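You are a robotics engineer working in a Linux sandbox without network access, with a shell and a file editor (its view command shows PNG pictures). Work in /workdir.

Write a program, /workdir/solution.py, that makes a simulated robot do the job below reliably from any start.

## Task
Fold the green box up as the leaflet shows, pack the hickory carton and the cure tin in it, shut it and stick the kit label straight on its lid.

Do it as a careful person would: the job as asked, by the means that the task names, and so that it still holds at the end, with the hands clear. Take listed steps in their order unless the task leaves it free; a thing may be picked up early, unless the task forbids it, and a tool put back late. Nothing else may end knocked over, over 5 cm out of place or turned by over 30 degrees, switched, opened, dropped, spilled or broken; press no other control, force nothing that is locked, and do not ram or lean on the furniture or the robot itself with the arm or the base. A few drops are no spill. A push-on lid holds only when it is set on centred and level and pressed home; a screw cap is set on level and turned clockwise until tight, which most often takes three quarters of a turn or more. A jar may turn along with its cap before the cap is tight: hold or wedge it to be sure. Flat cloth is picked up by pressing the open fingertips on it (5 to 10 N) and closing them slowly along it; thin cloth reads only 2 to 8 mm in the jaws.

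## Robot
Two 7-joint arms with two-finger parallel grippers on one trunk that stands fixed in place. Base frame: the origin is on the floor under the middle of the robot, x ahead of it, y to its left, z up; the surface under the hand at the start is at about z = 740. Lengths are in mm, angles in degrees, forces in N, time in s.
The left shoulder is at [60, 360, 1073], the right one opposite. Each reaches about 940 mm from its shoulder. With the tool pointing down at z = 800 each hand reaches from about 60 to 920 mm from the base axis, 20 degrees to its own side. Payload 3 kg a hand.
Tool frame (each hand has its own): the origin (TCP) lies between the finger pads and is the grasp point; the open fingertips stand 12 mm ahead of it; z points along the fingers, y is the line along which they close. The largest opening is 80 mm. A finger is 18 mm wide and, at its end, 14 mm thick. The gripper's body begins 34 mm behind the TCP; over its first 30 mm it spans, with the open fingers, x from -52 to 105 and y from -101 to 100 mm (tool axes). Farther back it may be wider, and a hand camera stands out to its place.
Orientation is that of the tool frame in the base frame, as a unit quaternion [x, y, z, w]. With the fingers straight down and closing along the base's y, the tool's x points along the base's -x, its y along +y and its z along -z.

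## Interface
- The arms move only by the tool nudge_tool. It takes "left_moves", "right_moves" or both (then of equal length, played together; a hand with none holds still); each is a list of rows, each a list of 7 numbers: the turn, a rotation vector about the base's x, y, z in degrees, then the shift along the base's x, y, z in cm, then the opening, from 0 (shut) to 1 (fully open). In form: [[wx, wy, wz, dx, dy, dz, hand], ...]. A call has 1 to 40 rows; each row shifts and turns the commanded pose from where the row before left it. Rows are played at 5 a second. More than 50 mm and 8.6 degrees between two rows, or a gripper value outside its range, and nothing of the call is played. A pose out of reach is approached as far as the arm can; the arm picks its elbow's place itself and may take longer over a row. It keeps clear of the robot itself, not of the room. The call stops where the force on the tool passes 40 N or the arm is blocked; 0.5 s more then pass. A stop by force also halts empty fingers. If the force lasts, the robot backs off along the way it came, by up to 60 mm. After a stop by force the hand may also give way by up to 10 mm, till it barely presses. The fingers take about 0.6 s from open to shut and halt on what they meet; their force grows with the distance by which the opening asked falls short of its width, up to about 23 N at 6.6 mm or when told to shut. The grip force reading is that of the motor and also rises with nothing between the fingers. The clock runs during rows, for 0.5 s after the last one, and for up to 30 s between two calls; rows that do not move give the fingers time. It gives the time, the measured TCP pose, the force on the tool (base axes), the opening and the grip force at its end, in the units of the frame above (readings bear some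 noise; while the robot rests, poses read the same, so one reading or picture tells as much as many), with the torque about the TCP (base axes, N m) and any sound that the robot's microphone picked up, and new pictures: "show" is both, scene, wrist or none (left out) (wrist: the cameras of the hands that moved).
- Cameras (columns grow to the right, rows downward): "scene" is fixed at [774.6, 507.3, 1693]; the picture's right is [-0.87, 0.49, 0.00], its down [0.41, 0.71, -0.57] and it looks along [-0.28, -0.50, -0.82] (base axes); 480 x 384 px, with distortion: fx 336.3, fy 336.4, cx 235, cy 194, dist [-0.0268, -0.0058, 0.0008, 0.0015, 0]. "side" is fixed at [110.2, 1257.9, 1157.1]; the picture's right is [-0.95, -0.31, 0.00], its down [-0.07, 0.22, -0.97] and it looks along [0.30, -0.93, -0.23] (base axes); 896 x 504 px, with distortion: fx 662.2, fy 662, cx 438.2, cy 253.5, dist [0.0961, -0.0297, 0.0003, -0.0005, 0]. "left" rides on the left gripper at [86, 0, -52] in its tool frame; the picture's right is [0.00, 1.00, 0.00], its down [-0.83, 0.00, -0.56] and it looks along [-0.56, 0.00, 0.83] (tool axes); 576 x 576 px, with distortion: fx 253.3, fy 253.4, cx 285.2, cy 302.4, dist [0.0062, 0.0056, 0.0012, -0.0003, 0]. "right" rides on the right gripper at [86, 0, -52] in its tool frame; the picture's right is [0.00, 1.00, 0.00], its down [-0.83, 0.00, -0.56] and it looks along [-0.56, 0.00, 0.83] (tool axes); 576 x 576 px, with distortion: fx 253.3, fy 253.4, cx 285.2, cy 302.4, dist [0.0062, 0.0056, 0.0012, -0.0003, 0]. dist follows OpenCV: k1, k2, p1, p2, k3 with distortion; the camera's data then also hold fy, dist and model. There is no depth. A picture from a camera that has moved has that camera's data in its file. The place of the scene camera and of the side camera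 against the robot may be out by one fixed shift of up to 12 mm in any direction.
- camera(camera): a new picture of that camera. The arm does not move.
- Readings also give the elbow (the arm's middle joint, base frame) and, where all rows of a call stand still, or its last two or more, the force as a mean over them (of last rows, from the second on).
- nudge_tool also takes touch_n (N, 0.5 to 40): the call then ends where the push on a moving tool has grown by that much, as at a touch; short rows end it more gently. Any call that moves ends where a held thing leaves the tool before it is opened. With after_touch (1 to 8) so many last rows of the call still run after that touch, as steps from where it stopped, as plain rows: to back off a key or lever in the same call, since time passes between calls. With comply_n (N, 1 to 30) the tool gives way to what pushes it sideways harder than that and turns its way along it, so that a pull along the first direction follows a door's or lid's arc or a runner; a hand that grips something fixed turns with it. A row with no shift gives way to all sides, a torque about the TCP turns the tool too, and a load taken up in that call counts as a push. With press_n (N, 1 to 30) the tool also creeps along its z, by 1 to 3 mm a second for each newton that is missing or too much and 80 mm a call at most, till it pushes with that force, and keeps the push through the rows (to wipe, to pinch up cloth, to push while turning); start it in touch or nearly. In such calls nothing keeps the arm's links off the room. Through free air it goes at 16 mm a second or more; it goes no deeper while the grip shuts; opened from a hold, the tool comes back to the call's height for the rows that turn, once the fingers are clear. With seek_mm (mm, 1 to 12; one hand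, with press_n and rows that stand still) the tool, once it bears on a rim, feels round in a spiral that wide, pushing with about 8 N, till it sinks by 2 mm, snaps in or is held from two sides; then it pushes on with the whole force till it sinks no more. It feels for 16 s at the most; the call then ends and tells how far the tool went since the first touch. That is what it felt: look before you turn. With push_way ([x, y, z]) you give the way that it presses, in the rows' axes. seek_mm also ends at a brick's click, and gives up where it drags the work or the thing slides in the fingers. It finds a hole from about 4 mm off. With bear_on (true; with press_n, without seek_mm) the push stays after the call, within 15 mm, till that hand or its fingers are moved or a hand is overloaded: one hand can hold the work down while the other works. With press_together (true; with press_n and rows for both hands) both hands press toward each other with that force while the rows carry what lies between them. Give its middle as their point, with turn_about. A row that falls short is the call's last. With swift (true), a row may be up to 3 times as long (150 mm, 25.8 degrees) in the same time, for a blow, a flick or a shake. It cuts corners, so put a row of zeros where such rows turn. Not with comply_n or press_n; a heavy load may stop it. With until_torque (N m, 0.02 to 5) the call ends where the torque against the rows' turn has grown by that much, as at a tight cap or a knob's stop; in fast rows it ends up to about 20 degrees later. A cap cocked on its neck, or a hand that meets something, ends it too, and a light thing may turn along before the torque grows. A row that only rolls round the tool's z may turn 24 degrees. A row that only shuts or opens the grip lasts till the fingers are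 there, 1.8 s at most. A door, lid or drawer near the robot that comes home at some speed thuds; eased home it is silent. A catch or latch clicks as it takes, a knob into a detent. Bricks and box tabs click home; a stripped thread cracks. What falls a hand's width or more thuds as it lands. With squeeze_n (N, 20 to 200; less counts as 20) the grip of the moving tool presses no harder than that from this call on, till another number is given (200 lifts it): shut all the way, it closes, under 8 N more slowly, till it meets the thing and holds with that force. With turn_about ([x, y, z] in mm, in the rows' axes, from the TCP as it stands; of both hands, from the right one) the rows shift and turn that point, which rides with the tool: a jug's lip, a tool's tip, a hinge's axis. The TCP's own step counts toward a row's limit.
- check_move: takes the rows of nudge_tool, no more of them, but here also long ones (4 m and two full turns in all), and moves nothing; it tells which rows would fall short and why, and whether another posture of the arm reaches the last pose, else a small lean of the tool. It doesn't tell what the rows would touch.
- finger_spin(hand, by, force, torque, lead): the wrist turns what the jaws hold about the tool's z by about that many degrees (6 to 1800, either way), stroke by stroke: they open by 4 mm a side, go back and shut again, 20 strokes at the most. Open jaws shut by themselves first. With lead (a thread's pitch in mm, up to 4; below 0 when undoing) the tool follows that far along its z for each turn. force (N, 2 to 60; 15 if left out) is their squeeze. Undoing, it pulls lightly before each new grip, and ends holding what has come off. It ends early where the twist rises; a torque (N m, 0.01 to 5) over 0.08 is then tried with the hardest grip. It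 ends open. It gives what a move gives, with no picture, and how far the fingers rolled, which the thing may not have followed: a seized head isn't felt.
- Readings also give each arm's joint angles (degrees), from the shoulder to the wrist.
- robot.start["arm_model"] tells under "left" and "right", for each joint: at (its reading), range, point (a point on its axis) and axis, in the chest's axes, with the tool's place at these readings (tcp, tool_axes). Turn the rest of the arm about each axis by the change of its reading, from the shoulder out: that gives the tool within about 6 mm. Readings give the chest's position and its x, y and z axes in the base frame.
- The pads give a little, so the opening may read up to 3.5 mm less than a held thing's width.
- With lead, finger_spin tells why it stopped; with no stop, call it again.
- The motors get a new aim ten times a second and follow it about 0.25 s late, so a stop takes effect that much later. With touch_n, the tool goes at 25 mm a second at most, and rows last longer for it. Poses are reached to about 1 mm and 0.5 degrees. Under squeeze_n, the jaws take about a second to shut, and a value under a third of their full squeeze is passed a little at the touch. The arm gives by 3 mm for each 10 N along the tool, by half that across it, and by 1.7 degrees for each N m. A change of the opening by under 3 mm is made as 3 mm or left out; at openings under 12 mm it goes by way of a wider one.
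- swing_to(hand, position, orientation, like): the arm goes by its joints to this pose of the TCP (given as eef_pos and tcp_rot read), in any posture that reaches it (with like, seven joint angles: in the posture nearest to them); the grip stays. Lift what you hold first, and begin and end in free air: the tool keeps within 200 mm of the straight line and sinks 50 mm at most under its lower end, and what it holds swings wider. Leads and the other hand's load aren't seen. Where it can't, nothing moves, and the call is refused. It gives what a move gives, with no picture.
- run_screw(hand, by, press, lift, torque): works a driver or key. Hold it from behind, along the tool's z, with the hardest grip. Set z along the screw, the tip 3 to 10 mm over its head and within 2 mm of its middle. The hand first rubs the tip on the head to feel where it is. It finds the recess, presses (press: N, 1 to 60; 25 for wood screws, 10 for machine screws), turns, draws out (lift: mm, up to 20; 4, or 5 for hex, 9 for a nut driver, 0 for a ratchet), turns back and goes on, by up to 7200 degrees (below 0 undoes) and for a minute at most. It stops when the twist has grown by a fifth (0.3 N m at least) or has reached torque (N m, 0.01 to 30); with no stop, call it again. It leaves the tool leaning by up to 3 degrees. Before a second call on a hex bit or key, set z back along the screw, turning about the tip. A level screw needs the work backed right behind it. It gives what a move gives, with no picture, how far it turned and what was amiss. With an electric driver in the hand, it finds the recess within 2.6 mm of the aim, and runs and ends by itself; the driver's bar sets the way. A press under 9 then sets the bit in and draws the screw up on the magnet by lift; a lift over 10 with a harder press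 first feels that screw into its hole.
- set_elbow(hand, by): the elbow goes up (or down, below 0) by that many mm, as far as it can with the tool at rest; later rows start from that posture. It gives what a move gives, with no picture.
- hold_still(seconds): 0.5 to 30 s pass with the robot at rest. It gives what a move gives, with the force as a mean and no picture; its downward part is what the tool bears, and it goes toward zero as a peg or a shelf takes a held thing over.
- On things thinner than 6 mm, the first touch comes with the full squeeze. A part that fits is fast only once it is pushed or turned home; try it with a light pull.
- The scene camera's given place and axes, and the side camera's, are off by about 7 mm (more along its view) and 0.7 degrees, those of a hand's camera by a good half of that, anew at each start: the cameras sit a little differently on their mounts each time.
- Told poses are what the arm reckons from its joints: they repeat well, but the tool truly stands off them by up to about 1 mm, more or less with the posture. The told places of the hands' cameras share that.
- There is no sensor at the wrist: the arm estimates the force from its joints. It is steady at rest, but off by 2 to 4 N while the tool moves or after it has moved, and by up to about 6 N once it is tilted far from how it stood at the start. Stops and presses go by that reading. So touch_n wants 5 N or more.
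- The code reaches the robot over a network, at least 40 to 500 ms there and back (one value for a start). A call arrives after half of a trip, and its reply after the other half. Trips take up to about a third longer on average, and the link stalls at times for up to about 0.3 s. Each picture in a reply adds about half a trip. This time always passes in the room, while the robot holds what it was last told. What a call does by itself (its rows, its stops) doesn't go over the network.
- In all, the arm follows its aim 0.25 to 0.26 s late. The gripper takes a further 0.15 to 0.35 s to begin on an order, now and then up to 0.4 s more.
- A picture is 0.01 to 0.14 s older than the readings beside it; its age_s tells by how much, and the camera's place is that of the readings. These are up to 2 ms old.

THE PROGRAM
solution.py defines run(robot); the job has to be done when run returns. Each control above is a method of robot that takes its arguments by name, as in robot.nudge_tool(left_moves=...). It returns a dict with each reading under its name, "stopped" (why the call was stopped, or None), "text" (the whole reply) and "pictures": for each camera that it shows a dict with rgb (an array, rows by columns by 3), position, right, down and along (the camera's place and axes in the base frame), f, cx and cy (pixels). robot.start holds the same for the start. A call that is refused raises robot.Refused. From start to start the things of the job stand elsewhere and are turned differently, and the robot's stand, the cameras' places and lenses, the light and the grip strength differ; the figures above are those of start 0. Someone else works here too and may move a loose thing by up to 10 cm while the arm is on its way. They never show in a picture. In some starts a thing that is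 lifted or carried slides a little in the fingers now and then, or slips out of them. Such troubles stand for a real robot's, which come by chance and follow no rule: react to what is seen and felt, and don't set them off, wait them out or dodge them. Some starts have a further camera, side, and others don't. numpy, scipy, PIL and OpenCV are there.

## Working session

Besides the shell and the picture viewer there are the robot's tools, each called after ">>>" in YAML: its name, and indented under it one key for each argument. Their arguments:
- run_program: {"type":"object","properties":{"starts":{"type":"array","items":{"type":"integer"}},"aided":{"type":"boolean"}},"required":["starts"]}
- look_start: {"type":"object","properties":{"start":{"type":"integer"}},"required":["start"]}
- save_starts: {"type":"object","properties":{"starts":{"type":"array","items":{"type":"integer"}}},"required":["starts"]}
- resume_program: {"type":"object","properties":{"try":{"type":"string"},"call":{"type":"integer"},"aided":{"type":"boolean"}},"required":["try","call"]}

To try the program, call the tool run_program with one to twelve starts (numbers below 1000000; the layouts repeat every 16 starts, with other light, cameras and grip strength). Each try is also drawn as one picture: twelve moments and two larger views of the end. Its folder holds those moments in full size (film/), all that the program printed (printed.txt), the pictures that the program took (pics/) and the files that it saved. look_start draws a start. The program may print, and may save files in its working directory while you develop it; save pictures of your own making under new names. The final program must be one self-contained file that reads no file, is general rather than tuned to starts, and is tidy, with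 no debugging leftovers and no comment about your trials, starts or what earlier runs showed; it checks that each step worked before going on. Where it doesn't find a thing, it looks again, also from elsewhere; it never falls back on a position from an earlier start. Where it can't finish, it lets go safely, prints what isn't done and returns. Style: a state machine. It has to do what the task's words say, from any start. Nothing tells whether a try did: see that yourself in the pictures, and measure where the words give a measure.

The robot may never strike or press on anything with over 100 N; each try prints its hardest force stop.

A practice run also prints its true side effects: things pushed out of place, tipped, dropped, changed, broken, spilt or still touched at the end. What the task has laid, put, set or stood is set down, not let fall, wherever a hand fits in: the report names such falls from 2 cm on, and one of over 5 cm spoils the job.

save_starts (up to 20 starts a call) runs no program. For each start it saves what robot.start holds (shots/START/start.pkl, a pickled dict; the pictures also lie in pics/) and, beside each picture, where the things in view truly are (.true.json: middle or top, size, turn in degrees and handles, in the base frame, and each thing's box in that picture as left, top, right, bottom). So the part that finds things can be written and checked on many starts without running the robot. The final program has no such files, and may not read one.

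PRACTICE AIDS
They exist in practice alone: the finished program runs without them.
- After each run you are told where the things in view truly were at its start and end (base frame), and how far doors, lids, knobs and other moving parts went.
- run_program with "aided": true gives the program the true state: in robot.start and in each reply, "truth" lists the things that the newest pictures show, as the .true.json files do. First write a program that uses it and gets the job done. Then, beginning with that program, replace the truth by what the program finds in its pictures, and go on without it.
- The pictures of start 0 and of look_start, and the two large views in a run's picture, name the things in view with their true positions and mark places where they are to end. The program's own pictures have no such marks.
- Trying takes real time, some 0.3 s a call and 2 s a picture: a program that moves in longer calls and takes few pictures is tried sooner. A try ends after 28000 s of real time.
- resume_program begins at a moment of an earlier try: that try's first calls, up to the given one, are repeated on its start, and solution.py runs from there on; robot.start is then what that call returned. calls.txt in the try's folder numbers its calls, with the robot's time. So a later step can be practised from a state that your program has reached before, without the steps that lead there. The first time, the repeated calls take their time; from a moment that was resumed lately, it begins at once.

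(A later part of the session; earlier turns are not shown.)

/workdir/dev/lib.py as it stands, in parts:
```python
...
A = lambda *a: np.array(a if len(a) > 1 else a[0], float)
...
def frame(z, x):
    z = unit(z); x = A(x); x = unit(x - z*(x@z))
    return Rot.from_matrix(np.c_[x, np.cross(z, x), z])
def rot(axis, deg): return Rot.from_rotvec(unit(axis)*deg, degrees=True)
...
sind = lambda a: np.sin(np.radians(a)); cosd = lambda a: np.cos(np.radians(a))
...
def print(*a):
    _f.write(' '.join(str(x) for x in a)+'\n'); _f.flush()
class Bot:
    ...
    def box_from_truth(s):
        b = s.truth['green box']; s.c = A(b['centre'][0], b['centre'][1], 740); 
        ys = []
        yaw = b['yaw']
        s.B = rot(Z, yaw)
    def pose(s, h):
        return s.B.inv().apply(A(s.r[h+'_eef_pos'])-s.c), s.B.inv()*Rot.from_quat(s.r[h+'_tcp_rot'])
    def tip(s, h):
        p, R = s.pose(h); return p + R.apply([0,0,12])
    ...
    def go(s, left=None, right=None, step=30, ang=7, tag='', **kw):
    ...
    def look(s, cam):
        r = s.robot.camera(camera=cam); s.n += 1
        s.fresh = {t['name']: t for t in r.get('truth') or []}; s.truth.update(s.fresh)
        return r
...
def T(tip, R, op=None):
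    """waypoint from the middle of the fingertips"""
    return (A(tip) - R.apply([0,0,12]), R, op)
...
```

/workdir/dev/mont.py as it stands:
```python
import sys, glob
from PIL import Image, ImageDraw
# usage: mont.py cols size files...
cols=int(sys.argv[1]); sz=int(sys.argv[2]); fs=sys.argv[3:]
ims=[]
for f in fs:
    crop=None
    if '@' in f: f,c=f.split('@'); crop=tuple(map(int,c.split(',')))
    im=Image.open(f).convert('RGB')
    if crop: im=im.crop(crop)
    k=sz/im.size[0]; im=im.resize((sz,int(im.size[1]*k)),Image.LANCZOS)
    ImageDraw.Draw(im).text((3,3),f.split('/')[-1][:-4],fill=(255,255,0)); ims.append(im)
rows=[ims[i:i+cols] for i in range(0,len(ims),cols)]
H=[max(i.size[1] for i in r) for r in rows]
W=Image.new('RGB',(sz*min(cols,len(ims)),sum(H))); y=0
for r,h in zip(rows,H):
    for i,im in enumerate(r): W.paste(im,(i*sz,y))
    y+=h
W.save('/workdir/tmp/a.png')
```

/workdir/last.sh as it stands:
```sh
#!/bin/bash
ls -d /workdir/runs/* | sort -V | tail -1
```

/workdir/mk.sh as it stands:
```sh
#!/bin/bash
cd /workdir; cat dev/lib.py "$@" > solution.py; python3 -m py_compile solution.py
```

```bash
cd /workdir; sed -n '28,33p' runs/012_start1/calls.txt; cat > dev/e6.py <<'EOF'
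def run(robot):
    b = Bot(robot); b.c = A(410,-1,740); b.B = rot(Z, -86.3)
    RL = rot(Y,-35)*frame(-Z, X)
    b.go(left=[T((-75,15,40), RL, 1), T((-75,15,14), RL, 1)], step=45)
    b.go(left=[T((-75,15,-5), RL, 1)], step=2, touch_n=5, tag='touch card')
    b.go(left=[(None,)]*5, press_n=25, push_way=[0,0,-1], bear_on=True, tag='bear')
    RR = rot(Z, 25)*rot(X, 45)*frame(-Z, Y)
    U = 70
    b.go(right=[T((U,-165,100), RR, 0), T((U,-165,0), RR, 0), T((U,-135,-22), RR, 0), T((U,-118,-22), RR, 0)], step=45, show='wrist')
    print(b.r['right_joint angles'])
    for z in (-18, -14, -10, -6, -2, 4, 10, 0, -14):
        b.go(right=[T((U,-118,z), RR, 0)], tag='z%d' % z)
    def P(a): return A(U, -66.6-45*cosd(a)-14*sind(a), 1.5+45*sind(a)-14*cosd(a))
    for top in (30, 60, 90):
        b.go(right=[T(P(a), RR, 0) for a in range(0, top+1, 10)], tag='up %d' % top)
        b.go(right=[T(P(a), RR, 0) for a in range(top-10, -11, -10)], tag='back')
        b.go(right=[(None,)]*10, tag='wait')
    b.look('side')
EOF
./mk.sh dev/e6.py
```

```text
28 42.4 s nudge_tool
29 43.8 s nudge_tool
30 45.1 s nudge_tool
31 45.9 s nudge_tool
32 48.1 s nudge_tool
33 49.2 s nudge_tool
```

>>> resume_program:
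  try: "012_start1"
  call: 31
  aided: true

```text
start 1: the program ran to its end; ended at 84 s after 23 calls; force stops 1, the hardest at 40 N; side effects: ck box is still touched; picture: runs/013_start1/film.png
truly, at the start (base frame, mm): green box middle [488.0, 8.0, 741.0], turned -87.0 degrees; hickory carton middle [673.0, 294.0, 750.0], turned -88.0 degrees; green box inside top [492.0, 8.0, 743.0], turned -87.0 degrees; cure tin middle [503.0, 460.0, 750.0], turned -61.0 degrees; kit label middle [603.0, -306.0, 815.0], turned -118.0 degrees; label feeder middle [626.0, -318.0, 777.0], turned -118.0 degrees; green box left inner wall middle [476.0, 220.0, 741.0], turned to 0.0 degrees (shut 90.0, open 0.0); green box left wall top middle [478.0, 185.0, 741.0], turned to 0.0 degrees (shut 90.0, open 0.0); green box right back ear middle [594.0, -121.0, 741.0], turned to 0.0 degrees (shut 90.0, open 0.0); green box right lid wing middle [693.0, -102.0, 741.0], turned to 0.0 degrees (shut 90.0, open 0.0); green box left outer wall middle [480.0, 149.0, 741.0], turned to 0.0 degrees (shut 90.0, open 0.0); green box right inner wall middle [501.0, -204.0, 741.0], turned to 0.0 degrees (shut 90.0, open 0.0); green box right wall top middle [499.0, -169.0, 741.0], turned to 0.0 degrees (shut 90.0, open 0.0); green box left front ear middle [383.0, 137.0, 741.0], turned to -0.0 degrees (shut 90.0, open 0.0); green box right outer wall middle [497.0, -133.0, 741.0], turned to 0.0 degrees (shut 90.0, open 0.0); green box left back ear middle [578.0, 148.0, 741.0], turned to 0.0 degrees (shut 90.0, open 0.0)
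truly, at the end (base frame, mm): green box middle [437.0, 5.0, 741.0], turned -75.0 degrees; hickory carton middle [673.0, 294.0, 750.0], turned -88.0 degrees; green box inside top [441.0, 6.0, 743.0], turned -75.0 degrees; cure tin middle [503.0, 460.0, 750.0], turned -61.0 degrees; kit label middle [603.0, -306.0, 815.0], turned -118.0 degrees; green box left outer wall middle [401.0, 141.0, 742.0], turned to 0.3 degrees (shut 90.0, open 0.0); green box front wall middle [342.0, -20.0, 749.0], turned to 13.2 degrees (shut 90.0, open 0.0); green box left wall top middle [392.0, 176.0, 742.0], turned to 0.0 degrees (shut 90.0, open 0.0); green box right front ear middle [377.0, -150.0, 749.0], turned to -0.1 degrees (shut 90.0, open 0.0); green box left back ear middle [497.0, 160.0, 742.0], turned to 0.9 degrees (shut 90.0, open 0.0); green box left front ear middle [309.0, 111.0, 749.0], turned to 1.2 degrees (shut 90.0, open 0.0); green box back wall middle [533.0, 30.0, 742.0], turned to 0.0 degrees (shut 90.0, open 0.0); green box left inner wall middle [383.0, 210.0, 742.0], turned to 0.0 degrees (shut 90.0, open 0.0); green box right outer wall middle [472.0, -131.0, 742.0], turned to 0.5 degrees (shut 90.0, open 0.0); green box left lid wing middle [597.0, 173.0, 742.0], turned to 1.1 degrees (shut 90.0, open 0.0); green box right wall top middle [482.0, -166.0, 742.0], turned to -0.3 degrees (shut 90.0, open 0.0)
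truly, parts that move: green box left inner wall turns from 90 (shut) to 0 (open) degrees: 0 at the start, 0 to 0 on the way, 0 at the end; green box left wall top turns from 90 (shut) to 0 (open) degrees: 0 at the start, 0 to 0 on the way, 0 at the end; green box right back ear turns from 90 (shut) to 0 (open) degrees: 0 at the start, 0 to 0 on the way, 0 at the end; green box right lid wing turns from 90 (shut) to 0 (open) degrees: 0 at the start, 0 to 0 on the way, 0 at the end; green box left outer wall turns from 90 (shut) to 0 (open) degrees: 0 at the start, 0 to 6.9 on the way, 0.3 at the end; green box right inner wall turns from 90 (shut) to 0 (open) degrees: 0 at the start, 0 to 0 on the way, -0 at the end; green box right wall top turns from 90 (shut) to 0 (open) degrees: 0 at the start, -0.3 to 0 on the way, -0.3 at the end; green box left front ear turns from 90 (shut) to 0 (open) degrees: -0 at the start, -0 to 3 on the way, 1.2 at the end
```

```bash
cd /workdir; R=$(./last.sh); echo $R; cat $R/log.txt;  python3 dev/mont.py 2 600 $(ls $R/pics/*_side.png | tail -1) $(ls $R/pics/*_right.png | tail -1)
```

```text
/workdir/runs/013_start1
#1  t=48 | l tip[-75.6 15.5 15.0] F[-0.1 -2.2 2.1] M[214 -94 50] g80.1/0 ## - box [0.0 0.0 1.0] yaw -86 tilt 0
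#2 touch card t=49 | l tip[-74.8 15.6 8.5] F[-0.4 -1.7 2.3] M[84 64 -10] g80.1/0 TOUCH ## - box [0.0 0.0 1.0] yaw -86 tilt 0
#3 bear t=51 | l tip[-74.8 15.6 8.2] F[-2.4 -6.9 25.0] M[-16 51 20] g80.1/0 ## - box [0.0 0.0 1.0] yaw -86 tilt 0
#4  t=56 | r tip[70.3 -118.6 -22.1] F[3.6 -7.7 -0.5] M[231 175 -280] g0.0/33 ## F=2 box [-1.5 7.1 1.0] yaw -84 tilt 0
[-2.4, -98.6, 140.5, 152.4, 157.0, 34.4, -203.6]
#5 z-18 t=57 | r tip[70.5 -118.5 -18.8] F[2.6 -4.7 -1.1] M[60 156 -220] g0.0/33 ## F=5 box [-1.5 7.1 1.0] yaw -84 tilt 0
#6 z-14 t=58 | r tip[69.5 -117.9 -13.8] F[3.2 -5.0 -0.9] M[88 124 -220] g0.0/33 ## F=9 box [-1.5 7.1 1.0] yaw -84 tilt 0
#7 z-10 t=58 | r tip[69.7 -117.0 -9.4] F[0.5 -3.7 -1.6] M[21 178 -210] g0.0/33 ## F=12 box [-1.5 7.1 1.0] yaw -83 tilt 0
#8 z-6 t=59 | r tip[69.7 -118.2 -5.6] F[0.6 -4.4 -1.5] M[23 48 -330] g0.0/33 ## F=13 box [-1.5 7.1 2.0] yaw -83 tilt 0
#9 z-2 t=60 | r tip[70.1 -118.2 -3.4] F[-0.6 -3.7 -2.3] M[40 7 -370] g0.0/33 ## F=13 box [-1.5 7.1 2.0] yaw -83 tilt 0
#10 z4 t=61 | r tip[69.9 -117.1 5.4] F[-0.7 -2.7 -2.8] M[134 71 -240] g0.0/33 ## F=17 LBe=1 LO=1 Lw=1 box [-1.5 8.1 4.0] yaw -83 tilt 1
#11 z10 t=62 | r tip[69.7 -118.7 9.9] F[-0.5 -2.3 -4.3] M[78 135 -250] g0.0/33 ## F=17 LBe=2 LO=2 Lw=2 box [-1.5 7.1 5.0] yaw -83 tilt 2
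#12 z0 t=63 | r tip[70.7 -119.0 0.3] F[0.7 -4.5 -0.5] M[-264 97 -130] g0.0/33 ## F=15 LBe=1 LO=1 Lw=1 box [-1.5 7.1 1.0] yaw -83 tilt 0
#13 z-14 t=63 | r tip[70.5 -118.2 -13.5] F[3.4 -7.8 3.3] M[-162 -29 -260] g0.0/33 ## F=4 LBe=1 LO=1 Lw=1 box [-1.5 8.1 1.0] yaw -83 tilt 0
#14 up 30 t=65 | r tip[68.4 -110.9 10.4] F[-1.5 -2.6 -4.0] M[-19 1 -180] g0.0/33 ## F=20 LBe=2 LO=2 Lw=1 box [-2.3 11.2 5.0] yaw -82 tilt 2
#15 back t=66 | r tip[71.8 -111.5 -15.2] F[-1.3 -0.9 1.7] M[-89 15 -240] g0.0/33 STOP: stopped in row 4 (left hand): the force on the tool passed its limit at 40 N (the readings are from after the stop); the commanded pose is now the measured one ## F=4 LBe=1 Lw=1 box [-3.2 13.2 1.0] yaw -81 tilt 0
#16 wait t=69 | r tip[71.5 -112.0 -15.4] F[-1.4 -0.9 1.5] M[-69 14 -230] g0.0/33 ## F=4 LBe=1 Lw=1 box [-3.2 13.2 1.0] yaw -81 tilt 0
#17 up 60 t=71 | r tip[70.5 -102.2 32.8] F[2.0 -6.5 -1.1] M[33 57 -400] g0.0/33 ## F=21 B=1 LFe=3 LBe=6 LO=7 Lw=4 box [-2.8 18.2 15.0] yaw -79 tilt 7
#18 back t=73 | r tip[69.7 -106.7 -19.1] F[-1.1 -2.3 2.6] M[-15 -89 -240] g0.0/33 ## F=7 LFe=1 LBe=1 LO=1 Lw=1 box [-3.0 16.2 1.0] yaw -80 tilt 0
#19 wait t=76 | r tip[69.8 -106.8 -19.0] F[-0.9 -2.3 2.4] M[-5 -79 -230] g0.0/33 ## F=7 LFe=1 LBe=1 LO=1 Lw=1 box [-3.0 16.2 1.0] yaw -80 tilt 0
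#20 up 90 t=78 | r tip[71.1 -82.1 46.5] F[4.4 -6.0 0.1] M[-61 -26 -230] g0.0/33 ## F=36 B=1 LFe=1 LBe=5 LO=5 Lw=3 box [-5.1 29.4 12.0] yaw -75 tilt 5
#21 back t=81 | r tip[68.4 -107.3 -20.3] F[0.1 -0.8 1.8] M[-110 -2 -100] g0.0/33 ## F=13 LFe=1 LBe=1 Lw=1 box [-4.2 27.3 1.0] yaw -75 tilt 0
#22 wait t=83 | r tip[68.6 -107.2 -20.1] F[0.1 -0.8 1.8] M[-119 7 -100] g0.0/33 ## F=13 LFe=1 LBe=1 Lw=1 box [-4.2 27.3 1.0] yaw -75 tilt 0
```

```bash
cd /workdir; cat > dev/e6.py <<'EOF'
def run(robot):
    b = Bot(robot); b.c = A(410,-1,740); b.B = rot(Z, -86.3)
    RL = rot(Y,-35)*frame(-Z, X)
    b.go(left=[T((0,10,40), RL, 1), T((0,10,14), RL, 1)], step=45)
    b.go(left=[T((0,10,-5), RL, 1)], step=2, touch_n=5, tag='touch card')
    b.go(left=[(None,)]*5, press_n=28, push_way=[0,0,-1], bear_on=True, tag='bear')
    RR = frame(-Z, X)
    U = 75
    off = A(0,13.5,0)
    b.go(right=[T((U,-155,100), RR, 0), T((U,-155,-6), RR, 0)], step=45)
    w = [float(x) for x in b.B.apply(Y)]
    b.go(right=[T((U,-145,-6), RR, 0)])
    b.go(right=[(None,)]*4, press_n=10, push_way=w, tag='press')
    for k in range(8):
        p, R = b.pose('right')
        b.go(right=[(p+A(0,0.5*k,5), RR)], step=2.5, press_n=10, push_way=w, tag='lift')
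    b.look('side')
EOF
./mk.sh dev/e6.py
```

```text
(no output)
```

>>> resume_program:
  try: "012_start1"
  call: 31
  aided: true

```text
start 1: the program ran to its end; ended at 65 s after 15 calls; force stops 1, the hardest at 40 N; side effects: ck box is still touched; picture: runs/014_start1/film.png
truly, at the start (base frame, mm): green box middle [488.0, 8.0, 741.0], turned -87.0 degrees; hickory carton middle [673.0, 294.0, 750.0], turned -88.0 degrees; green box inside top [492.0, 8.0, 743.0], turned -87.0 degrees; cure tin middle [503.0, 460.0, 750.0], turned -61.0 degrees; kit label middle [603.0, -306.0, 815.0], turned -118.0 degrees; label feeder middle [626.0, -318.0, 777.0], turned -118.0 degrees; green box left inner wall middle [476.0, 220.0, 741.0], turned to 0.0 degrees (shut 90.0, open 0.0); green box left wall top middle [478.0, 185.0, 741.0], turned to 0.0 degrees (shut 90.0, open 0.0); green box right back ear middle [594.0, -121.0, 741.0], turned to 0.0 degrees (shut 90.0, open 0.0); green box right lid wing middle [693.0, -102.0, 741.0], turned to 0.0 degrees (shut 90.0, open 0.0); green box left outer wall middle [480.0, 149.0, 741.0], turned to 0.0 degrees (shut 90.0, open 0.0); green box right inner wall middle [501.0, -204.0, 741.0], turned to 0.0 degrees (shut 90.0, open 0.0); green box right wall top middle [499.0, -169.0, 741.0], turned to 0.0 degrees (shut 90.0, open 0.0); green box left front ear middle [383.0, 137.0, 741.0], turned to -0.0 degrees (shut 90.0, open 0.0); green box right outer wall middle [497.0, -133.0, 741.0], turned to 0.0 degrees (shut 90.0, open 0.0); green box left back ear middle [578.0, 148.0, 741.0], turned to 0.0 degrees (shut 90.0, open 0.0)
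truly, at the end (base frame, mm): green box middle [421.0, 3.0, 741.0], turned -84.0 degrees; hickory carton middle [673.0, 294.0, 750.0], turned -88.0 degrees; green box inside top [425.0, 3.0, 743.0], turned -84.0 degrees; cure tin middle [503.0, 460.0, 750.0], turned -61.0 degrees; kit label middle [603.0, -306.0, 815.0], turned -118.0 degrees; green box right front ear middle [337.0, -141.0, 742.0], turned to 0.0 degrees (shut 90.0, open 0.0); green box front wall middle [322.0, -7.0, 742.0], turned to 1.0 degrees (shut 90.0, open 0.0); green box back wall middle [519.0, 13.0, 741.0], turned to -0.0 degrees (shut 90.0, open 0.0); green box right outer wall middle [435.0, -137.0, 741.0], turned to -0.0 degrees (shut 90.0, open 0.0); green box left outer wall middle [406.0, 143.0, 741.0], turned to -0.0 degrees (shut 90.0, open 0.0); green box right wall top middle [439.0, -173.0, 741.0], turned to 0.0 degrees (shut 90.0, open 0.0); green box left back ear middle [504.0, 147.0, 742.0], turned to 0.0 degrees (shut 90.0, open 0.0); green box left front ear middle [310.0, 127.0, 742.0], turned to 0.0 degrees (shut 90.0, open 0.0); green box right back ear middle [532.0, -121.0, 742.0], turned to 0.0 degrees (shut 90.0, open 0.0); green box left wall top middle [402.0, 179.0, 742.0], turned to 0.0 degrees (shut 90.0, open 0.0); green box right inner wall middle [442.0, -208.0, 742.0], turned to -0.0 degrees (shut 90.0, open 0.0)
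truly, parts that move: green box left inner wall turns from 90 (shut) to 0 (open) degrees: 0 at the start, 0 to 0 on the way, 0 at the end; green box left wall top turns from 90 (shut) to 0 (open) degrees: 0 at the start, 0 to 0 on the way, 0 at the end; green box right back ear turns from 90 (shut) to 0 (open) degrees: 0 at the start, 0 to 0 on the way, 0 at the end; green box right lid wing turns from 90 (shut) to 0 (open) degrees: 0 at the start, 0 to 0 on the way, 0 at the end; green box left outer wall turns from 90 (shut) to 0 (open) degrees: 0 at the start, 0 to 0 on the way, -0 at the end; green box right inner wall turns from 90 (shut) to 0 (open) degrees: 0 at the start, 0 to 0 on the way, -0 at the end; green box right wall top turns from 90 (shut) to 0 (open) degrees: 0 at the start, 0 to 0 on the way, 0 at the end; green box left front ear turns from 90 (shut) to 0 (open) degrees: -0 at the start, -0 to -0 on the way, 0 at the end
```

```bash
cd /workdir; R=$(./last.sh); echo $R; cat $R/log.txt
```

```text
/workdir/runs/014_start1
#1  t=48 | l tip[-0.4 10.9 14.6] F[-0.1 -1.5 1.6] M[139 -9 10] g80.1/0 ## - box [0.0 0.0 1.0] yaw -86 tilt 0
#2 touch card t=50 | l tip[-0.1 10.2 8.5] F[0.6 -1.2 3.6] M[158 130 40] g80.1/0 TOUCH ## - box [0.0 0.0 1.0] yaw -86 tilt 0
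#3 bear t=51 | l tip[-0.2 10.3 8.1] F[-2.5 -6.0 27.3] M[-27 202 50] g80.1/0 ## - box [0.0 0.0 1.0] yaw -86 tilt 0
#4  t=53 | r tip[74.6 -155.8 -6.5] F[0.6 0.2 0.7] M[-209 163 -210] g0.0/33 ## - box [0.0 0.0 1.0] yaw -86 tilt 0
#5  t=54 | r tip[75.7 -144.3 -5.8] F[2.4 -1.6 -0.1] M[-63 264 -170] g0.0/32 ## - box [0.0 0.0 1.0] yaw -86 tilt 0
#6 press t=55 | r tip[75.8 -142.2 -5.7] F[3.7 -7.5 1.0] M[-31 132 -250] g0.0/33 ## - box [-0.9 2.1 1.0] yaw -86 tilt 0
#7 lift t=57 | r tip[76.0 -141.0 -0.7] F[1.8 -0.1 -1.3] M[-61 294 -220] g0.0/33 STOP: stopped in row 2 (left hand): the force on the tool passed its limit at 40 N (the readings are from after the stop); the commanded pose is now the measured one ## F=1 box [-0.8 3.1 1.0] yaw -85 tilt 0
#8 lift t=58 | r tip[76.1 -133.9 3.8] F[1.3 -1.2 -1.0] M[38 127 -120] g0.0/33 ## F=2 box [-2.5 8.2 2.0] yaw -85 tilt 0
#9 lift t=59 | r tip[76.4 -129.0 9.3] F[1.0 -1.0 -0.3] M[14 219 -130] g0.0/33 ## F=1 box [-3.3 10.2 1.0] yaw -84 tilt 0
#10 lift t=60 | r tip[75.9 -121.6 14.4] F[1.5 -0.7 -0.3] M[27 118 -250] g0.0/33 ## F=1 box [-3.3 11.2 1.0] yaw -84 tilt 0
#11 lift t=61 | r tip[76.4 -112.6 19.3] F[0.9 -1.5 0.8] M[80 155 -180] g0.0/33 ## F=1 box [-3.3 11.2 1.0] yaw -84 tilt 0
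#12 lift t=63 | r tip[76.6 -104.7 25.0] F[-0.2 -1.4 -0.9] M[56 106 -170] g0.0/34 ## F=1 box [-3.3 11.2 1.0] yaw -84 tilt 0
#13 lift t=64 | r tip[76.1 -97.8 29.0] F[-0.2 -0.4 0.9] M[-59 13 -160] g0.0/33 ## F=1 box [-3.3 11.2 1.0] yaw -84 tilt 0
#14 lift t=65 | r tip[76.4 -86.8 34.3] F[1.0 -1.1 0.8] M[-17 191 -150] g0.0/33 ## F=1 box [-3.3 11.2 1.0] yaw -84 tilt 0
```

```bash
cd /workdir; cat > dev/e6.py <<'EOF'
def run(robot):
    b = Bot(robot); b.c = A(410,-1,740); b.B = rot(Z, -86.3)
    RL = rot(Y,-40)*frame(-Z, X)
    b.go(left=[T((-15,10,40), RL, 0.7), T((-15,10,15), RL, 0.7)], step=45)
    b.go(left=[T((-15,10,-5), RL, 0.7)], step=2, touch_n=5, tag='touch card')
    b.go(left=[(None,)]*5, press_n=20, push_way=[0,0,-1], bear_on=True, tag='bear')
    R0 = frame(-Z, X)
    RR = rot(X, 22)*R0
    U = 80
    b.go(right=[T((U,-165,100), RR, 0), T((U,-165,0), RR, 0), T((U,-150,-18), RR, 0)], step=45)
    print(b.r['right_joint angles'])
    def P(a, r=50): return A(U, -66.6-r*cosd(a)-15*sind(a), 1.5+r*sind(a)-15*cosd(a))
    b.go(right=[T((U,-135,-18), RR, 0), T((U,-133,-10), RR, 0), T((U,-130,-2), RR, 0)], step=4, tag='under')
    b.go(right=[T((U,-126,6), RR, 0), T((U,-121,12), RR, 0)], step=4, tag='under')
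    for top in (50, 70, 90):
        b.go(right=[T(P(a, 40), RR, 0) for a in range(40, top+1, 10)], step=5, tag='up %d' % top)
        b.go(right=[T(P(a, 40), RR, 0) for a in range(top-10, 39, -10)]+[T((U,-140,6), RR, 0)], tag='back')
    b.look('side')
EOF
./mk.sh dev/e6.py
```

```text
(no output)
```

>>> resume_program:
  try: "012_start1"
  call: 31
  aided: true

```text
start 1: the program ran to its end; ended at 71 s after 13 calls; force stops 0; side effects: ck box is still touched; picture: runs/015_start1/film.png
truly, at the start (base frame, mm): green box middle [488.0, 8.0, 741.0], turned -87.0 degrees; hickory carton middle [673.0, 294.0, 750.0], turned -88.0 degrees; green box inside top [492.0, 8.0, 743.0], turned -87.0 degrees; cure tin middle [503.0, 460.0, 750.0], turned -61.0 degrees; kit label middle [603.0, -306.0, 815.0], turned -118.0 degrees; label feeder middle [626.0, -318.0, 777.0], turned -118.0 degrees; green box left inner wall middle [476.0, 220.0, 741.0], turned to 0.0 degrees (shut 90.0, open 0.0); green box left wall top middle [478.0, 185.0, 741.0], turned to 0.0 degrees (shut 90.0, open 0.0); green box right back ear middle [594.0, -121.0, 741.0], turned to 0.0 degrees (shut 90.0, open 0.0); green box right lid wing middle [693.0, -102.0, 741.0], turned to 0.0 degrees (shut 90.0, open 0.0); green box left outer wall middle [480.0, 149.0, 741.0], turned to 0.0 degrees (shut 90.0, open 0.0); green box right inner wall middle [501.0, -204.0, 741.0], turned to 0.0 degrees (shut 90.0, open 0.0); green box right wall top middle [499.0, -169.0, 741.0], turned to 0.0 degrees (shut 90.0, open 0.0); green box left front ear middle [383.0, 137.0, 741.0], turned to -0.0 degrees (shut 90.0, open 0.0); green box right outer wall middle [497.0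, -133.0, 741.0], turned to 0.0 degrees (shut 90.0, open 0.0); green box left back ear middle [578.0, 148.0, 741.0], turned to 0.0 degrees (shut 90.0, open 0.0)
truly, at the end (base frame, mm): green box middle [410.0, -1.0, 741.0], turned -86.0 degrees; hickory carton middle [673.0, 294.0, 750.0], turned -88.0 degrees; green box inside top [414.0, 0.0, 743.0], turned -86.0 degrees; cure tin middle [503.0, 460.0, 750.0], turned -61.0 degrees; kit label middle [603.0, -306.0, 815.0], turned -118.0 degrees; green box right front ear middle [322.0, -142.0, 742.0], turned to 0.0 degrees (shut 90.0, open 0.0); green box back wall middle [509.0, 6.0, 741.0], turned to 0.0 degrees (shut 90.0, open 0.0); green box front wall middle [312.0, -7.0, 742.0], turned to 0.0 degrees (shut 90.0, open 0.0); green box left outer wall middle [401.0, 140.0, 742.0], turned to 0.0 degrees (shut 90.0, open 0.0); green box left back ear middle [499.0, 140.0, 742.0], turned to 0.0 degrees (shut 90.0, open 0.0); green box left wall top middle [399.0, 176.0, 742.0], turned to -0.0 degrees (shut 90.0, open 0.0); green box left front ear middle [304.0, 128.0, 742.0], turned to 0.0 degrees (shut 90.0, open 0.0); green box right outer wall middle [420.0, -141.0, 742.0], turned to 0.0 degrees (shut 90.0, open 0.0); green box right wall top middle [422.0, -177.0, 742.0], turned to -0.0 degrees (shut 90.0, open 0.0); green box right back ear middle [517.0, -129.0, 742.0], turned to 0.0 degrees (shut 90.0, open 0.0); green box lid middle [606.0, 12.0, 741.0], turned to -0.0 degrees (shut 90.0, open 0.0)
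truly, parts that move: green box left inner wall turns from 90 (shut) to 0 (open) degrees: 0 at the start, 0 to 0 on the way, -0 at the end; green box left wall top turns from 90 (shut) to 0 (open) degrees: 0 at the start, 0 to 0 on the way, -0 at the end; green box right back ear turns from 90 (shut) to 0 (open) degrees: 0 at the start, 0 to 0 on the way, 0 at the end; green box right lid wing turns from 90 (shut) to 0 (open) degrees: 0 at the start, 0 to 0 on the way, 0 at the end; green box left outer wall turns from 90 (shut) to 0 (open) degrees: 0 at the start, 0 to 0 on the way, 0 at the end; green box right inner wall turns from 90 (shut) to 0 (open) degrees: 0 at the start, 0 to 0 on the way, -0 at the end; green box right wall top turns from 90 (shut) to 0 (open) degrees: 0 at the start, 0 to 0 on the way, -0 at the end; green box left front ear turns from 90 (shut) to 0 (open) degrees: -0 at the start, -0 to -0 on the way, 0 at the end
```

```bash
cd /workdir; R=$(./last.sh); echo $R; cat $R/log.txt
```

```text
/workdir/runs/015_start1
#1  t=48 | l tip[-15.7 10.6 15.9] F[0.9 -2.1 2.0] M[148 120 -90] g56.0/0 ## - box [0.0 0.0 1.0] yaw -86 tilt 0
#2 touch card t=50 | l tip[-14.6 10.9 9.2] F[0.8 -2.3 3.8] M[217 116 100] g56.0/0 TOUCH ## - box [0.0 0.0 1.0] yaw -86 tilt 0
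#3 bear t=51 | l tip[-14.6 11.0 8.9] F[0.3 -3.1 19.4] M[-21 131 100] g56.0/1 ## - box [0.0 0.0 1.0] yaw -86 tilt 0
#4  t=54 | r tip[80.0 -160.7 -4.2] F[0.5 -0.2 0.7] M[-130 158 -120] g0.0/32 || right hand out of reach, approached as far as the arm can: row 8 (row 8: the arm would meet the robot's body; short by 18.0 mm and 0.0 degrees) ## - box [0.0 0.0 1.0] yaw -86 tilt 0
[-20.1, -69.2, 124.8, 156.6, 115.1, 35.6, -91.5]
#5 under t=54 | r tip[80.0 -160.9 -4.1] F[0.6 -0.2 0.6] M[-138 179 -110] g0.0/33 || right hand out of reach, approached as far as the arm can: row 1 (row 1: the arm would meet the robot's body; short by 4.0 mm and 0.0 degrees) ## - box [0.0 0.0 1.0] yaw -86 tilt 0
#6 under t=57 | r tip[80.5 -121.3 12.2] F[0.1 -0.0 -0.1] M[-105 76 -60] g0.0/33 ## - box [0.0 0.0 1.0] yaw -86 tilt 0
#7 up 50 t=59 | r tip[80.0 -103.5 22.5] F[0.5 -1.8 0.3] M[80 155 -110] g0.0/33 ## - box [0.0 0.0 1.0] yaw -86 tilt 0
#8 back t=60 | r tip[80.2 -139.5 6.1] F[0.8 0.0 0.9] M[-73 104 -210] g0.0/33 ## - box [0.0 0.0 1.0] yaw -86 tilt 0
#9 up 70 t=63 | r tip[79.6 -95.2 34.1] F[-0.1 -1.9 -0.3] M[86 104 -130] g0.0/33 ## - box [0.0 0.0 1.0] yaw -86 tilt 0
#10 back t=65 | r tip[80.0 -140.4 5.9] F[0.1 -0.3 1.5] M[-187 192 -50] g0.0/33 ## - box [0.0 0.0 1.0] yaw -86 tilt 0
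#11 up 90 t=69 | r tip[80.1 -81.3 41.6] F[0.8 -1.5 0.0] M[140 161 -260] g0.0/33 ## - box [0.0 0.0 1.0] yaw -86 tilt 0
#12 back t=71 | r tip[80.3 -139.9 5.4] F[-0.2 -0.4 1.4] M[-118 178 -20] g0.0/33 ## - box [0.0 0.0 1.0] yaw -86 tilt 0
```

```bash
cd /workdir; cat > dev/e6.py <<'EOF'
def run(robot):
    b = Bot(robot); b.c = A(410,-1,740); b.B = rot(Z, -86.3)
    RL = rot(Y,-40)*frame(-Z, X)
    b.go(left=[T((-15,10,40), RL, 0.7), T((-15,10,15), RL, 0.7)], step=45)
    b.go(left=[T((-15,10,-5), RL, 0.7)], step=2, touch_n=5, tag='touch card')
    b.go(left=[(None,)]*5, press_n=20, push_way=[0,0,-1], bear_on=True, tag='bear')
    RR = rot(Z, 35)*rot(X, 45)*frame(-Z, Y)
    U = 60
    b.go(right=[T((U,-175,100), RR, 0), T((U,-175,0), RR, 0), T((U,-145,-26), RR, 0), T((U,-122,-26), RR, 0)], step=45)
    print(b.r['right_joint angles'])
    b.go(right=[T((U,-122,0), RR, 0)], step=4)
    def P(a, r=45): return A(U, -66.6-r*cosd(a)-12*sind(a), 1.5+r*sind(a)-12*cosd(a))
    for top in (40, 60, 80):
        b.go(right=[T(P(a), RR, 0) for a in range(20, top+1, 10)], step=5, tag='up %d' % top)
        b.go(right=[T(P(a), RR, 0) for a in range(top-10, 9, -10)], tag='back')
    b.go(right=[T((U,-175,0), RR, 0), T((U+40,-175,100), RR, 0)])
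    b.look('side')
EOF
./mk.sh dev/e6.py
```

```text
(no output)
```

>>> resume_program:
  try: "012_start1"
  call: 31
  aided: true

```text
start 1: the program ran to its end; ended at 65 s after 13 calls; force stops 0; side effects: ck box is still touched; picture: runs/016_start1/film.png
truly, at the start (base frame, mm): green box middle [488.0, 8.0, 741.0], turned -87.0 degrees; hickory carton middle [673.0, 294.0, 750.0], turned -88.0 degrees; green box inside top [492.0, 8.0, 743.0], turned -87.0 degrees; cure tin middle [503.0, 460.0, 750.0], turned -61.0 degrees; kit label middle [603.0, -306.0, 815.0], turned -118.0 degrees; label feeder middle [626.0, -318.0, 777.0], turned -118.0 degrees; green box left inner wall middle [476.0, 220.0, 741.0], turned to 0.0 degrees (shut 90.0, open 0.0); green box left wall top middle [478.0, 185.0, 741.0], turned to 0.0 degrees (shut 90.0, open 0.0); green box right back ear middle [594.0, -121.0, 741.0], turned to 0.0 degrees (shut 90.0, open 0.0); green box right lid wing middle [693.0, -102.0, 741.0], turned to 0.0 degrees (shut 90.0, open 0.0); green box left outer wall middle [480.0, 149.0, 741.0], turned to 0.0 degrees (shut 90.0, open 0.0); green box right inner wall middle [501.0, -204.0, 741.0], turned to 0.0 degrees (shut 90.0, open 0.0); green box right wall top middle [499.0, -169.0, 741.0], turned to 0.0 degrees (shut 90.0, open 0.0); green box left front ear middle [383.0, 137.0, 741.0], turned to -0.0 degrees (shut 90.0, open 0.0); green box right outer wall middle [497.0, -133.0, 741.0], turned to 0.0 degrees (shut 90.0, open 0.0); green box left back ear middle [578.0, 148.0, 741.0], turned to 0.0 degrees (shut 90.0, open 0.0)
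truly, at the end (base frame, mm): green box middle [412.0, 0.0, 741.0], turned -86.0 degrees; hickory carton middle [673.0, 294.0, 750.0], turned -88.0 degrees; green box inside top [416.0, 0.0, 743.0], turned -86.0 degrees; cure tin middle [503.0, 460.0, 750.0], turned -61.0 degrees; kit label middle [603.0, -306.0, 815.0], turned -118.0 degrees; green box back wall middle [510.0, 7.0, 741.0], turned to 0.0 degrees (shut 90.0, open 0.0); green box front wall middle [313.0, -8.0, 742.0], turned to 0.3 degrees (shut 90.0, open 0.0); green box left outer wall middle [401.0, 140.0, 742.0], turned to 0.0 degrees (shut 90.0, open 0.0); green box right front ear middle [324.0, -142.0, 742.0], turned to 0.0 degrees (shut 90.0, open 0.0); green box left back ear middle [499.0, 142.0, 742.0], turned to 0.0 degrees (shut 90.0, open 0.0); green box left wall top middle [398.0, 176.0, 742.0], turned to -0.0 degrees (shut 90.0, open 0.0); green box left front ear middle [304.0, 127.0, 742.0], turned to 0.0 degrees (shut 90.0, open 0.0); green box right outer wall middle [422.0, -141.0, 742.0], turned to 0.0 degrees (shut 90.0, open 0.0); green box right back ear middle [519.0, -127.0, 742.0], turned to 0.0 degrees (shut 90.0, open 0.0); green box lid middle [608.0, 14.0, 741.0], turned to -0.0 degrees (shut 90.0, open 0.0); green box left inner wall middle [396.0, 211.0, 742.0], turned to -0.0 degrees (shut 90.0, open 0.0)
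truly, parts that move: green box left inner wall turns from 90 (shut) to 0 (open) degrees: 0 at the start, 0 to 0 on the way, -0 at the end; green box left wall top turns from 90 (shut) to 0 (open) degrees: 0 at the start, 0 to 0 on the way, -0 at the end; green box right back ear turns from 90 (shut) to 0 (open) degrees: 0 at the start, 0 to 0 on the way, 0 at the end; green box right lid wing turns from 90 (shut) to 0 (open) degrees: 0 at the start, 0 to 0 on the way, 0 at the end; green box left outer wall turns from 90 (shut) to 0 (open) degrees: 0 at the start, 0 to 0 on the way, 0 at the end; green box right inner wall turns from 90 (shut) to 0 (open) degrees: 0 at the start, 0 to 0 on the way, -0 at the end; green box right wall top turns from 90 (shut) to 0 (open) degrees: 0 at the start, 0 to 0 on the way, -0 at the end; green box left front ear turns from 90 (shut) to 0 (open) degrees: -0 at the start, -0 to -0 on the way, 0 at the end
```

```bash
cd /workdir; R=$(./last.sh); echo $R; cat $R/log.txt
```

```text
/workdir/runs/016_start1
#1  t=48 | l tip[-15.7 10.6 15.9] F[0.9 -2.1 2.0] M[148 120 -90] g56.0/0 ## - box [0.0 0.0 1.0] yaw -86 tilt 0
#2 touch card t=50 | l tip[-14.6 10.9 9.2] F[0.8 -2.3 3.8] M[217 116 100] g56.0/0 TOUCH ## - box [0.0 0.0 1.0] yaw -86 tilt 0
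#3 bear t=51 | l tip[-14.6 11.0 8.9] F[0.3 -3.1 19.4] M[-21 131 100] g56.0/1 ## - box [0.0 0.0 1.0] yaw -86 tilt 0
#4  t=56 | r tip[60.4 -151.0 -22.8] F[-0.1 -0.9 1.6] M[-43 -47 -140] g0.0/32 || right hand out of reach, approached as far as the arm can: row 23 (row 23: joint 2, 5, 7 at its end (1 is at the shoulder); short by 7.0 mm and 0.0 degrees) ## - box [0.0 0.0 1.0] yaw -86 tilt 0
[7.3, -98.9, 144.1, 155.1, 164.2, 36.8, -208.8]
#5  t=58 | r tip[61.0 -146.6 -16.8] F[-1.0 -0.8 1.2] M[-63 -56 -200] g0.0/32 || right hand out of reach, approached as far as the arm can: row 3 (row 3: joint 2, 5, 7 at its end (1 is at the shoulder); short by 5.0 mm and 0.0 degrees) ## - box [0.0 0.0 1.0] yaw -86 tilt 0
#6 up 40 t=59 | r tip[61.6 -144.5 -13.8] F[-0.9 -1.6 1.5] M[-58 23 -340] g0.0/33 || right hand out of reach, approached as far as the arm can: row 2 (row 2: joint 2, 5, 7 at its end (1 is at the shoulder); short by 6.0 mm and 0.0 degrees) ## - box [0.0 0.0 1.0] yaw -86 tilt 0
#7 back t=59 | r tip[60.6 -142.7 -10.0] F[-0.9 -1.9 2.4] M[9 0 -370] g0.0/33 || right hand out of reach, approached as far as the arm can: row 1 (row 1: joint 2, 5, 7 at its end (1 is at the shoulder); short by 18.0 mm and 0.0 degrees) ## - box [0.0 0.0 1.0] yaw -86 tilt 0
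#8 up 60 t=60 | r tip[61.1 -141.0 -8.0] F[0.8 -4.2 1.4] M[26 -51 -380] g0.0/33 || right hand out of reach, approached as far as the arm can: row 2 (row 2: joint 2, 5, 7 at its end (1 is at the shoulder); short by 6.0 mm and 0.0 degrees) ## F=1 box [0.0 0.0 1.0] yaw -86 tilt 0
#9 back t=61 | r tip[61.5 -140.0 -4.3] F[0.6 -6.3 0.7] M[98 -26 -350] g0.0/33 || right hand out of reach, approached as far as the arm can: row 1 (row 1: joint 2, 7 at its end (1 is at the shoulder); short by 22.0 mm and 1.0 degrees) ## F=4 box [0.1 1.0 1.0] yaw -86 tilt 0
#10 up 80 t=62 | r tip[61.8 -139.1 -3.1] F[2.0 -8.0 1.0] M[137 -48 -290] g0.0/33 || right hand out of reach, approached as far as the arm can: row 1 (row 1: joint 2, 7 at its end (1 is at the shoulder); short by 4.0 mm and 0.0 degrees) ## F=4 box [-0.9 1.1 1.0] yaw -86 tilt 0
#11 back t=63 | r tip[61.9 -138.0 -0.5] F[1.8 -7.3 0.0] M[-108 27 -320] g0.0/33 || right hand out of reach, approached as far as the arm can: row 1 (row 1: joint 2, 7 at its end (1 is at the shoulder); short by 18.0 mm and 1.0 degrees) ## F=7 box [-0.9 2.1 1.0] yaw -86 tilt 0
#12  t=64 | r tip[94.5 -173.3 88.8] F[-0.2 -0.6 2.0] M[-216 54 -190] g0.0/33 || right hand out of reach, approached as far as the arm can: row 6 (row 6: joint 4, 7 at its end (1 is at the shoulder); short by 14.0 mm and 0.0 degrees) ## - box [-0.9 2.1 1.0] yaw -86 tilt 0
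```

```bash
cd /workdir; cat > dev/e7.py <<'EOF'
def run(robot):
    b = Bot(robot); b.box_from_truth(); b.B = rot(Z, -86.7)
    RR = rot(Y,30)*frame(-Z, -X); RL = frame(-Z, -X)
    b.go(left=[T((-262,0,120), RL, 0)], right=[T((60,0,120), RR, 1)], step=45)
    b.go(left=[T((-262,0,8), RL, 0)], right=[T((60,0,14), RR, 1)], step=45)
    b.go(right=[T((60,0,-5), RR, 1)], step=2, touch_n=5, tag='touch card')
    b.go(right=[(None,)]*5, press_n=20, push_way=[0,0,-1], bear_on=True, tag='bear')
    b.go(left=[T((-262,0,-5), RL, 0)], step=2, touch_n=5, tag='touch table')
    z0 = b.tip('left')[2]
    b.go(left=[T((-255,0,z0+0.3), RL, 0)], tag='edge')
    w = [float(x) for x in b.B.apply(X)]
    b.go(left=[(None,)]*5, press_n=6, push_way=w, tag='press')
    for k in range(8):
        p, R = b.pose('left')
        b.go(left=[(p+A(0.3*k,0,5), RL)], step=2.5, press_n=6, push_way=w, tag='lift')
    b.look('side')
EOF
./mk.sh dev/e7.py
```

```text
(no output)
```

>>> run_program:
  starts: [1]
  aided: true

```text
start 1: the program ran to its end; ended at 21 s after 16 calls; force stops 0; side effects: ck box is still touched; picture: runs/017_start1/film.png
truly, at the start (base frame, mm): green box middle [488.0, 8.0, 741.0], turned -87.0 degrees; hickory carton middle [673.0, 294.0, 750.0], turned -88.0 degrees; green box inside top [492.0, 8.0, 743.0], turned -87.0 degrees; cure tin middle [503.0, 460.0, 750.0], turned -61.0 degrees; kit label middle [603.0, -306.0, 815.0], turned -118.0 degrees; label feeder middle [626.0, -318.0, 777.0], turned -118.0 degrees; green box left inner wall middle [476.0, 220.0, 741.0], turned to 0.0 degrees (shut 90.0, open 0.0); green box left wall top middle [478.0, 185.0, 741.0], turned to 0.0 degrees (shut 90.0, open 0.0); green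 box right back ear middle [594.0, -121.0, 741.0], turned to 0.0 degrees (shut 90.0, open 0.0); green box right lid wing middle [693.0, -102.0, 741.0], turned to 0.0 degrees (shut 90.0, open 0.0); green box left outer wall middle [480.0, 149.0, 741.0], turned to 0.0 degrees (shut 90.0, open 0.0); green box right inner wall middle [501.0, -204.0, 741.0], turned to 0.0 degrees (shut 90.0, open 0.0); green box right wall top middle [499.0, -169.0, 741.0], turned to 0.0 degrees (shut 90.0, open 0.0); green box left front ear middle [383.0, 137.0, 741.0], turned to -0.0 degrees (shut 90.0, open 0.0); green box right outer wall middle [497.0, -133.0, 741.0], turned to 0.0 degrees (shut 90.0, open 0.0); green box left back ear middle [578.0, 148.0, 741.0], turned to 0.0 degrees (shut 90.0, open 0.0)
truly, at the end (base frame, mm): green box middle [489.0, 8.0, 741.0], turned -87.0 degrees; hickory carton middle [673.0, 294.0, 750.0], turned -88.0 degrees; green box inside top [493.0, 8.0, 743.0], turned -87.0 degrees; cure tin middle [503.0, 460.0, 750.0], turned -61.0 degrees; kit label middle [603.0, -306.0, 815.0], turned -118.0 degrees; green box left inner wall middle [476.0, 220.0, 743.0], turned to 0.6 degrees (shut 90.0, open 0.0); green box left wall top middle [478.0, 185.0, 742.0], turned to 0.8 degrees (shut 90.0, open 0.0); green box right outer wall middle [497.0, -133.0, 741.0], turned to 0.0 degrees (shut 90.0, open 0.0); green box left outer wall middle [481.0, 149.0, 742.0], turned to 0.5 degrees (shut 90.0, open 0.0); green box right wall top middle [499.0, -168.0, 741.0], turned to -0.0 degrees (shut 90.0, open 0.0); green box front wall middle [390.0, 2.0, 742.0], turned to 0.0 degrees (shut 90.0, open 0.0); green box back wall middle [588.0, 14.0, 741.0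], turned to 0.0 degrees (shut 90.0, open 0.0); green box right front ear middle [399.0, -132.0, 742.0], turned to 0.0 degrees (shut 90.0, open 0.0); green box right back ear middle [594.0, -121.0, 741.0], turned to 0.0 degrees (shut 90.0, open 0.0); green box left front ear middle [383.0, 137.0, 742.0], turned to 0.0 degrees (shut 90.0, open 0.0); green box left back ear middle [578.0, 148.0, 742.0], turned to 0.0 degrees (shut 90.0, open 0.0)
truly, parts that move: green box left inner wall turns from 90 (shut) to 0 (open) degrees: 0 at the start, 0 to 0.6 on the way, 0.6 at the end; green box left wall top turns from 90 (shut) to 0 (open) degrees: 0 at the start, 0 to 0.8 on the way, 0.8 at the end; green box right back ear turns from 90 (shut) to 0 (open) degrees: 0 at the start, 0 to 0 on the way, 0 at the end; green box right lid wing turns from 90 (shut) to 0 (open) degrees: 0 at the start, 0 to 0 on the way, 0 at the end; green box left outer wall turns from 90 (shut) to 0 (open) degrees: 0 at the start, 0 to 1.9 on the way, 0.5 at the end; green box right inner wall turns from 90 (shut) to 0 (open) degrees: 0 at the start, 0 to 0 on the way, -0 at the end; green box right wall top turns from 90 (shut) to 0 (open) degrees: 0 at the start, 0 to 0 on the way, -0 at the end; green box left front ear turns from 90 (shut) to 0 (open) degrees: -0 at the start, -0 to -0 on the way, 0 at the end
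```

```bash
cd /workdir; R=$(./last.sh); echo $R; cat $R/log.txt
```

```text
/workdir/runs/017_start1
#1  t=3 | l tip[-261.7 -0.2 119.8] F[-0.4 -1.2 1.5] M[146 -238 -10] g0.0/34 | r tip[60.6 -0.4 119.1] F[1.7 0.5 1.9] M[-117 227 -140] g80.1/0 ## - box [0.0 0.0 1.0] yaw -87 tilt 0
#2  t=4 | l tip[-262.5 -0.4 7.7] F[-1.1 -0.1 0.7] M[-29 -338 50] g0.0/34 | r tip[60.5 0.2 14.1] F[-0.2 -0.5 1.8] M[36 118 -110] g80.1/0 ## - box [0.0 0.0 1.0] yaw -87 tilt 0
#3 touch card t=6 | r tip[59.4 0.5 7.7] F[0.1 -1.5 3.2] M[49 -2 -100] g80.1/0 TOUCH ## - box [0.1 1.0 2.0] yaw -87 tilt 0
#4 bear t=8 | r tip[59.4 0.7 7.4] F[0.6 -5.0 18.2] M[-62 -36 -150] g80.1/0 ## - box [0.1 1.0 1.0] yaw -87 tilt 0
#5 touch table t=10 | l tip[-262.3 -0.2 0.6] F[-2.4 -1.5 -0.2] M[160 -339 20] g0.0/34 TOUCH ## - box [0.1 1.0 1.0] yaw -87 tilt 0
#6 edge t=10 | l tip[-254.8 -0.1 0.9] F[-2.1 -1.5 -1.0] M[157 -389 10] g0.0/34 ## - box [0.1 1.0 1.0] yaw -87 tilt 0
#7 press t=12 | l tip[-252.0 -0.5 0.4] F[-4.4 -1.9 -0.3] M[30 -342 0] g0.0/34 ## - box [0.1 1.0 1.0] yaw -87 tilt 0
#8 lift t=13 | l tip[-252.0 -0.2 5.7] F[-4.3 -0.5 -0.9] M[-29 -158 -70] g0.0/34 ## LO=2 box [0.1 1.0 1.0] yaw -87 tilt 0
#9 lift t=14 | l tip[-250.0 -0.3 10.7] F[0.1 0.5 0.0] M[-87 -305 -100] g0.0/35 ## LT=1 LI=1 box [0.1 1.0 1.0] yaw -87 tilt 0
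#10 lift t=15 | l tip[-243.4 0.0 15.8] F[-0.4 1.0 1.8] M[-133 -222 -40] g0.0/34 ## LT=1 LI=1 box [0.1 1.0 1.0] yaw -87 tilt 0
#11 lift t=17 | l tip[-237.7 -0.3 20.5] F[-1.0 0.4 0.8] M[-40 -358 -70] g0.0/34 ## LT=1 LI=1 box [0.1 1.0 1.0] yaw -87 tilt 0
#12 lift t=18 | l tip[-234.5 -0.5 26.6] F[-1.4 -1.5 -0.7] M[349 -360 -190] g0.0/34 ## LT=1 LI=1 box [0.1 1.0 1.0] yaw -87 tilt 0
#13 lift t=19 | l tip[-231.1 -0.6 31.3] F[-0.6 -1.8 0.9] M[335 -269 -220] g0.0/34 ## LT=1 LI=1 box [0.1 1.0 1.0] yaw -87 tilt 0
#14 lift t=20 | l tip[-225.9 -1.0 36.7] F[-1.6 -0.2 -0.4] M[142 -488 -40] g0.0/34 ## LT=1 LI=1 box [0.1 1.0 1.0] yaw -87 tilt 0
#15 lift t=21 | l tip[-222.2 -0.5 41.3] F[-1.4 0.2 -0.9] M[-168 -491 -110] g0.0/34 ## LT=1 LI=1 box [0.1 1.0 1.0] yaw -87 tilt 0
```

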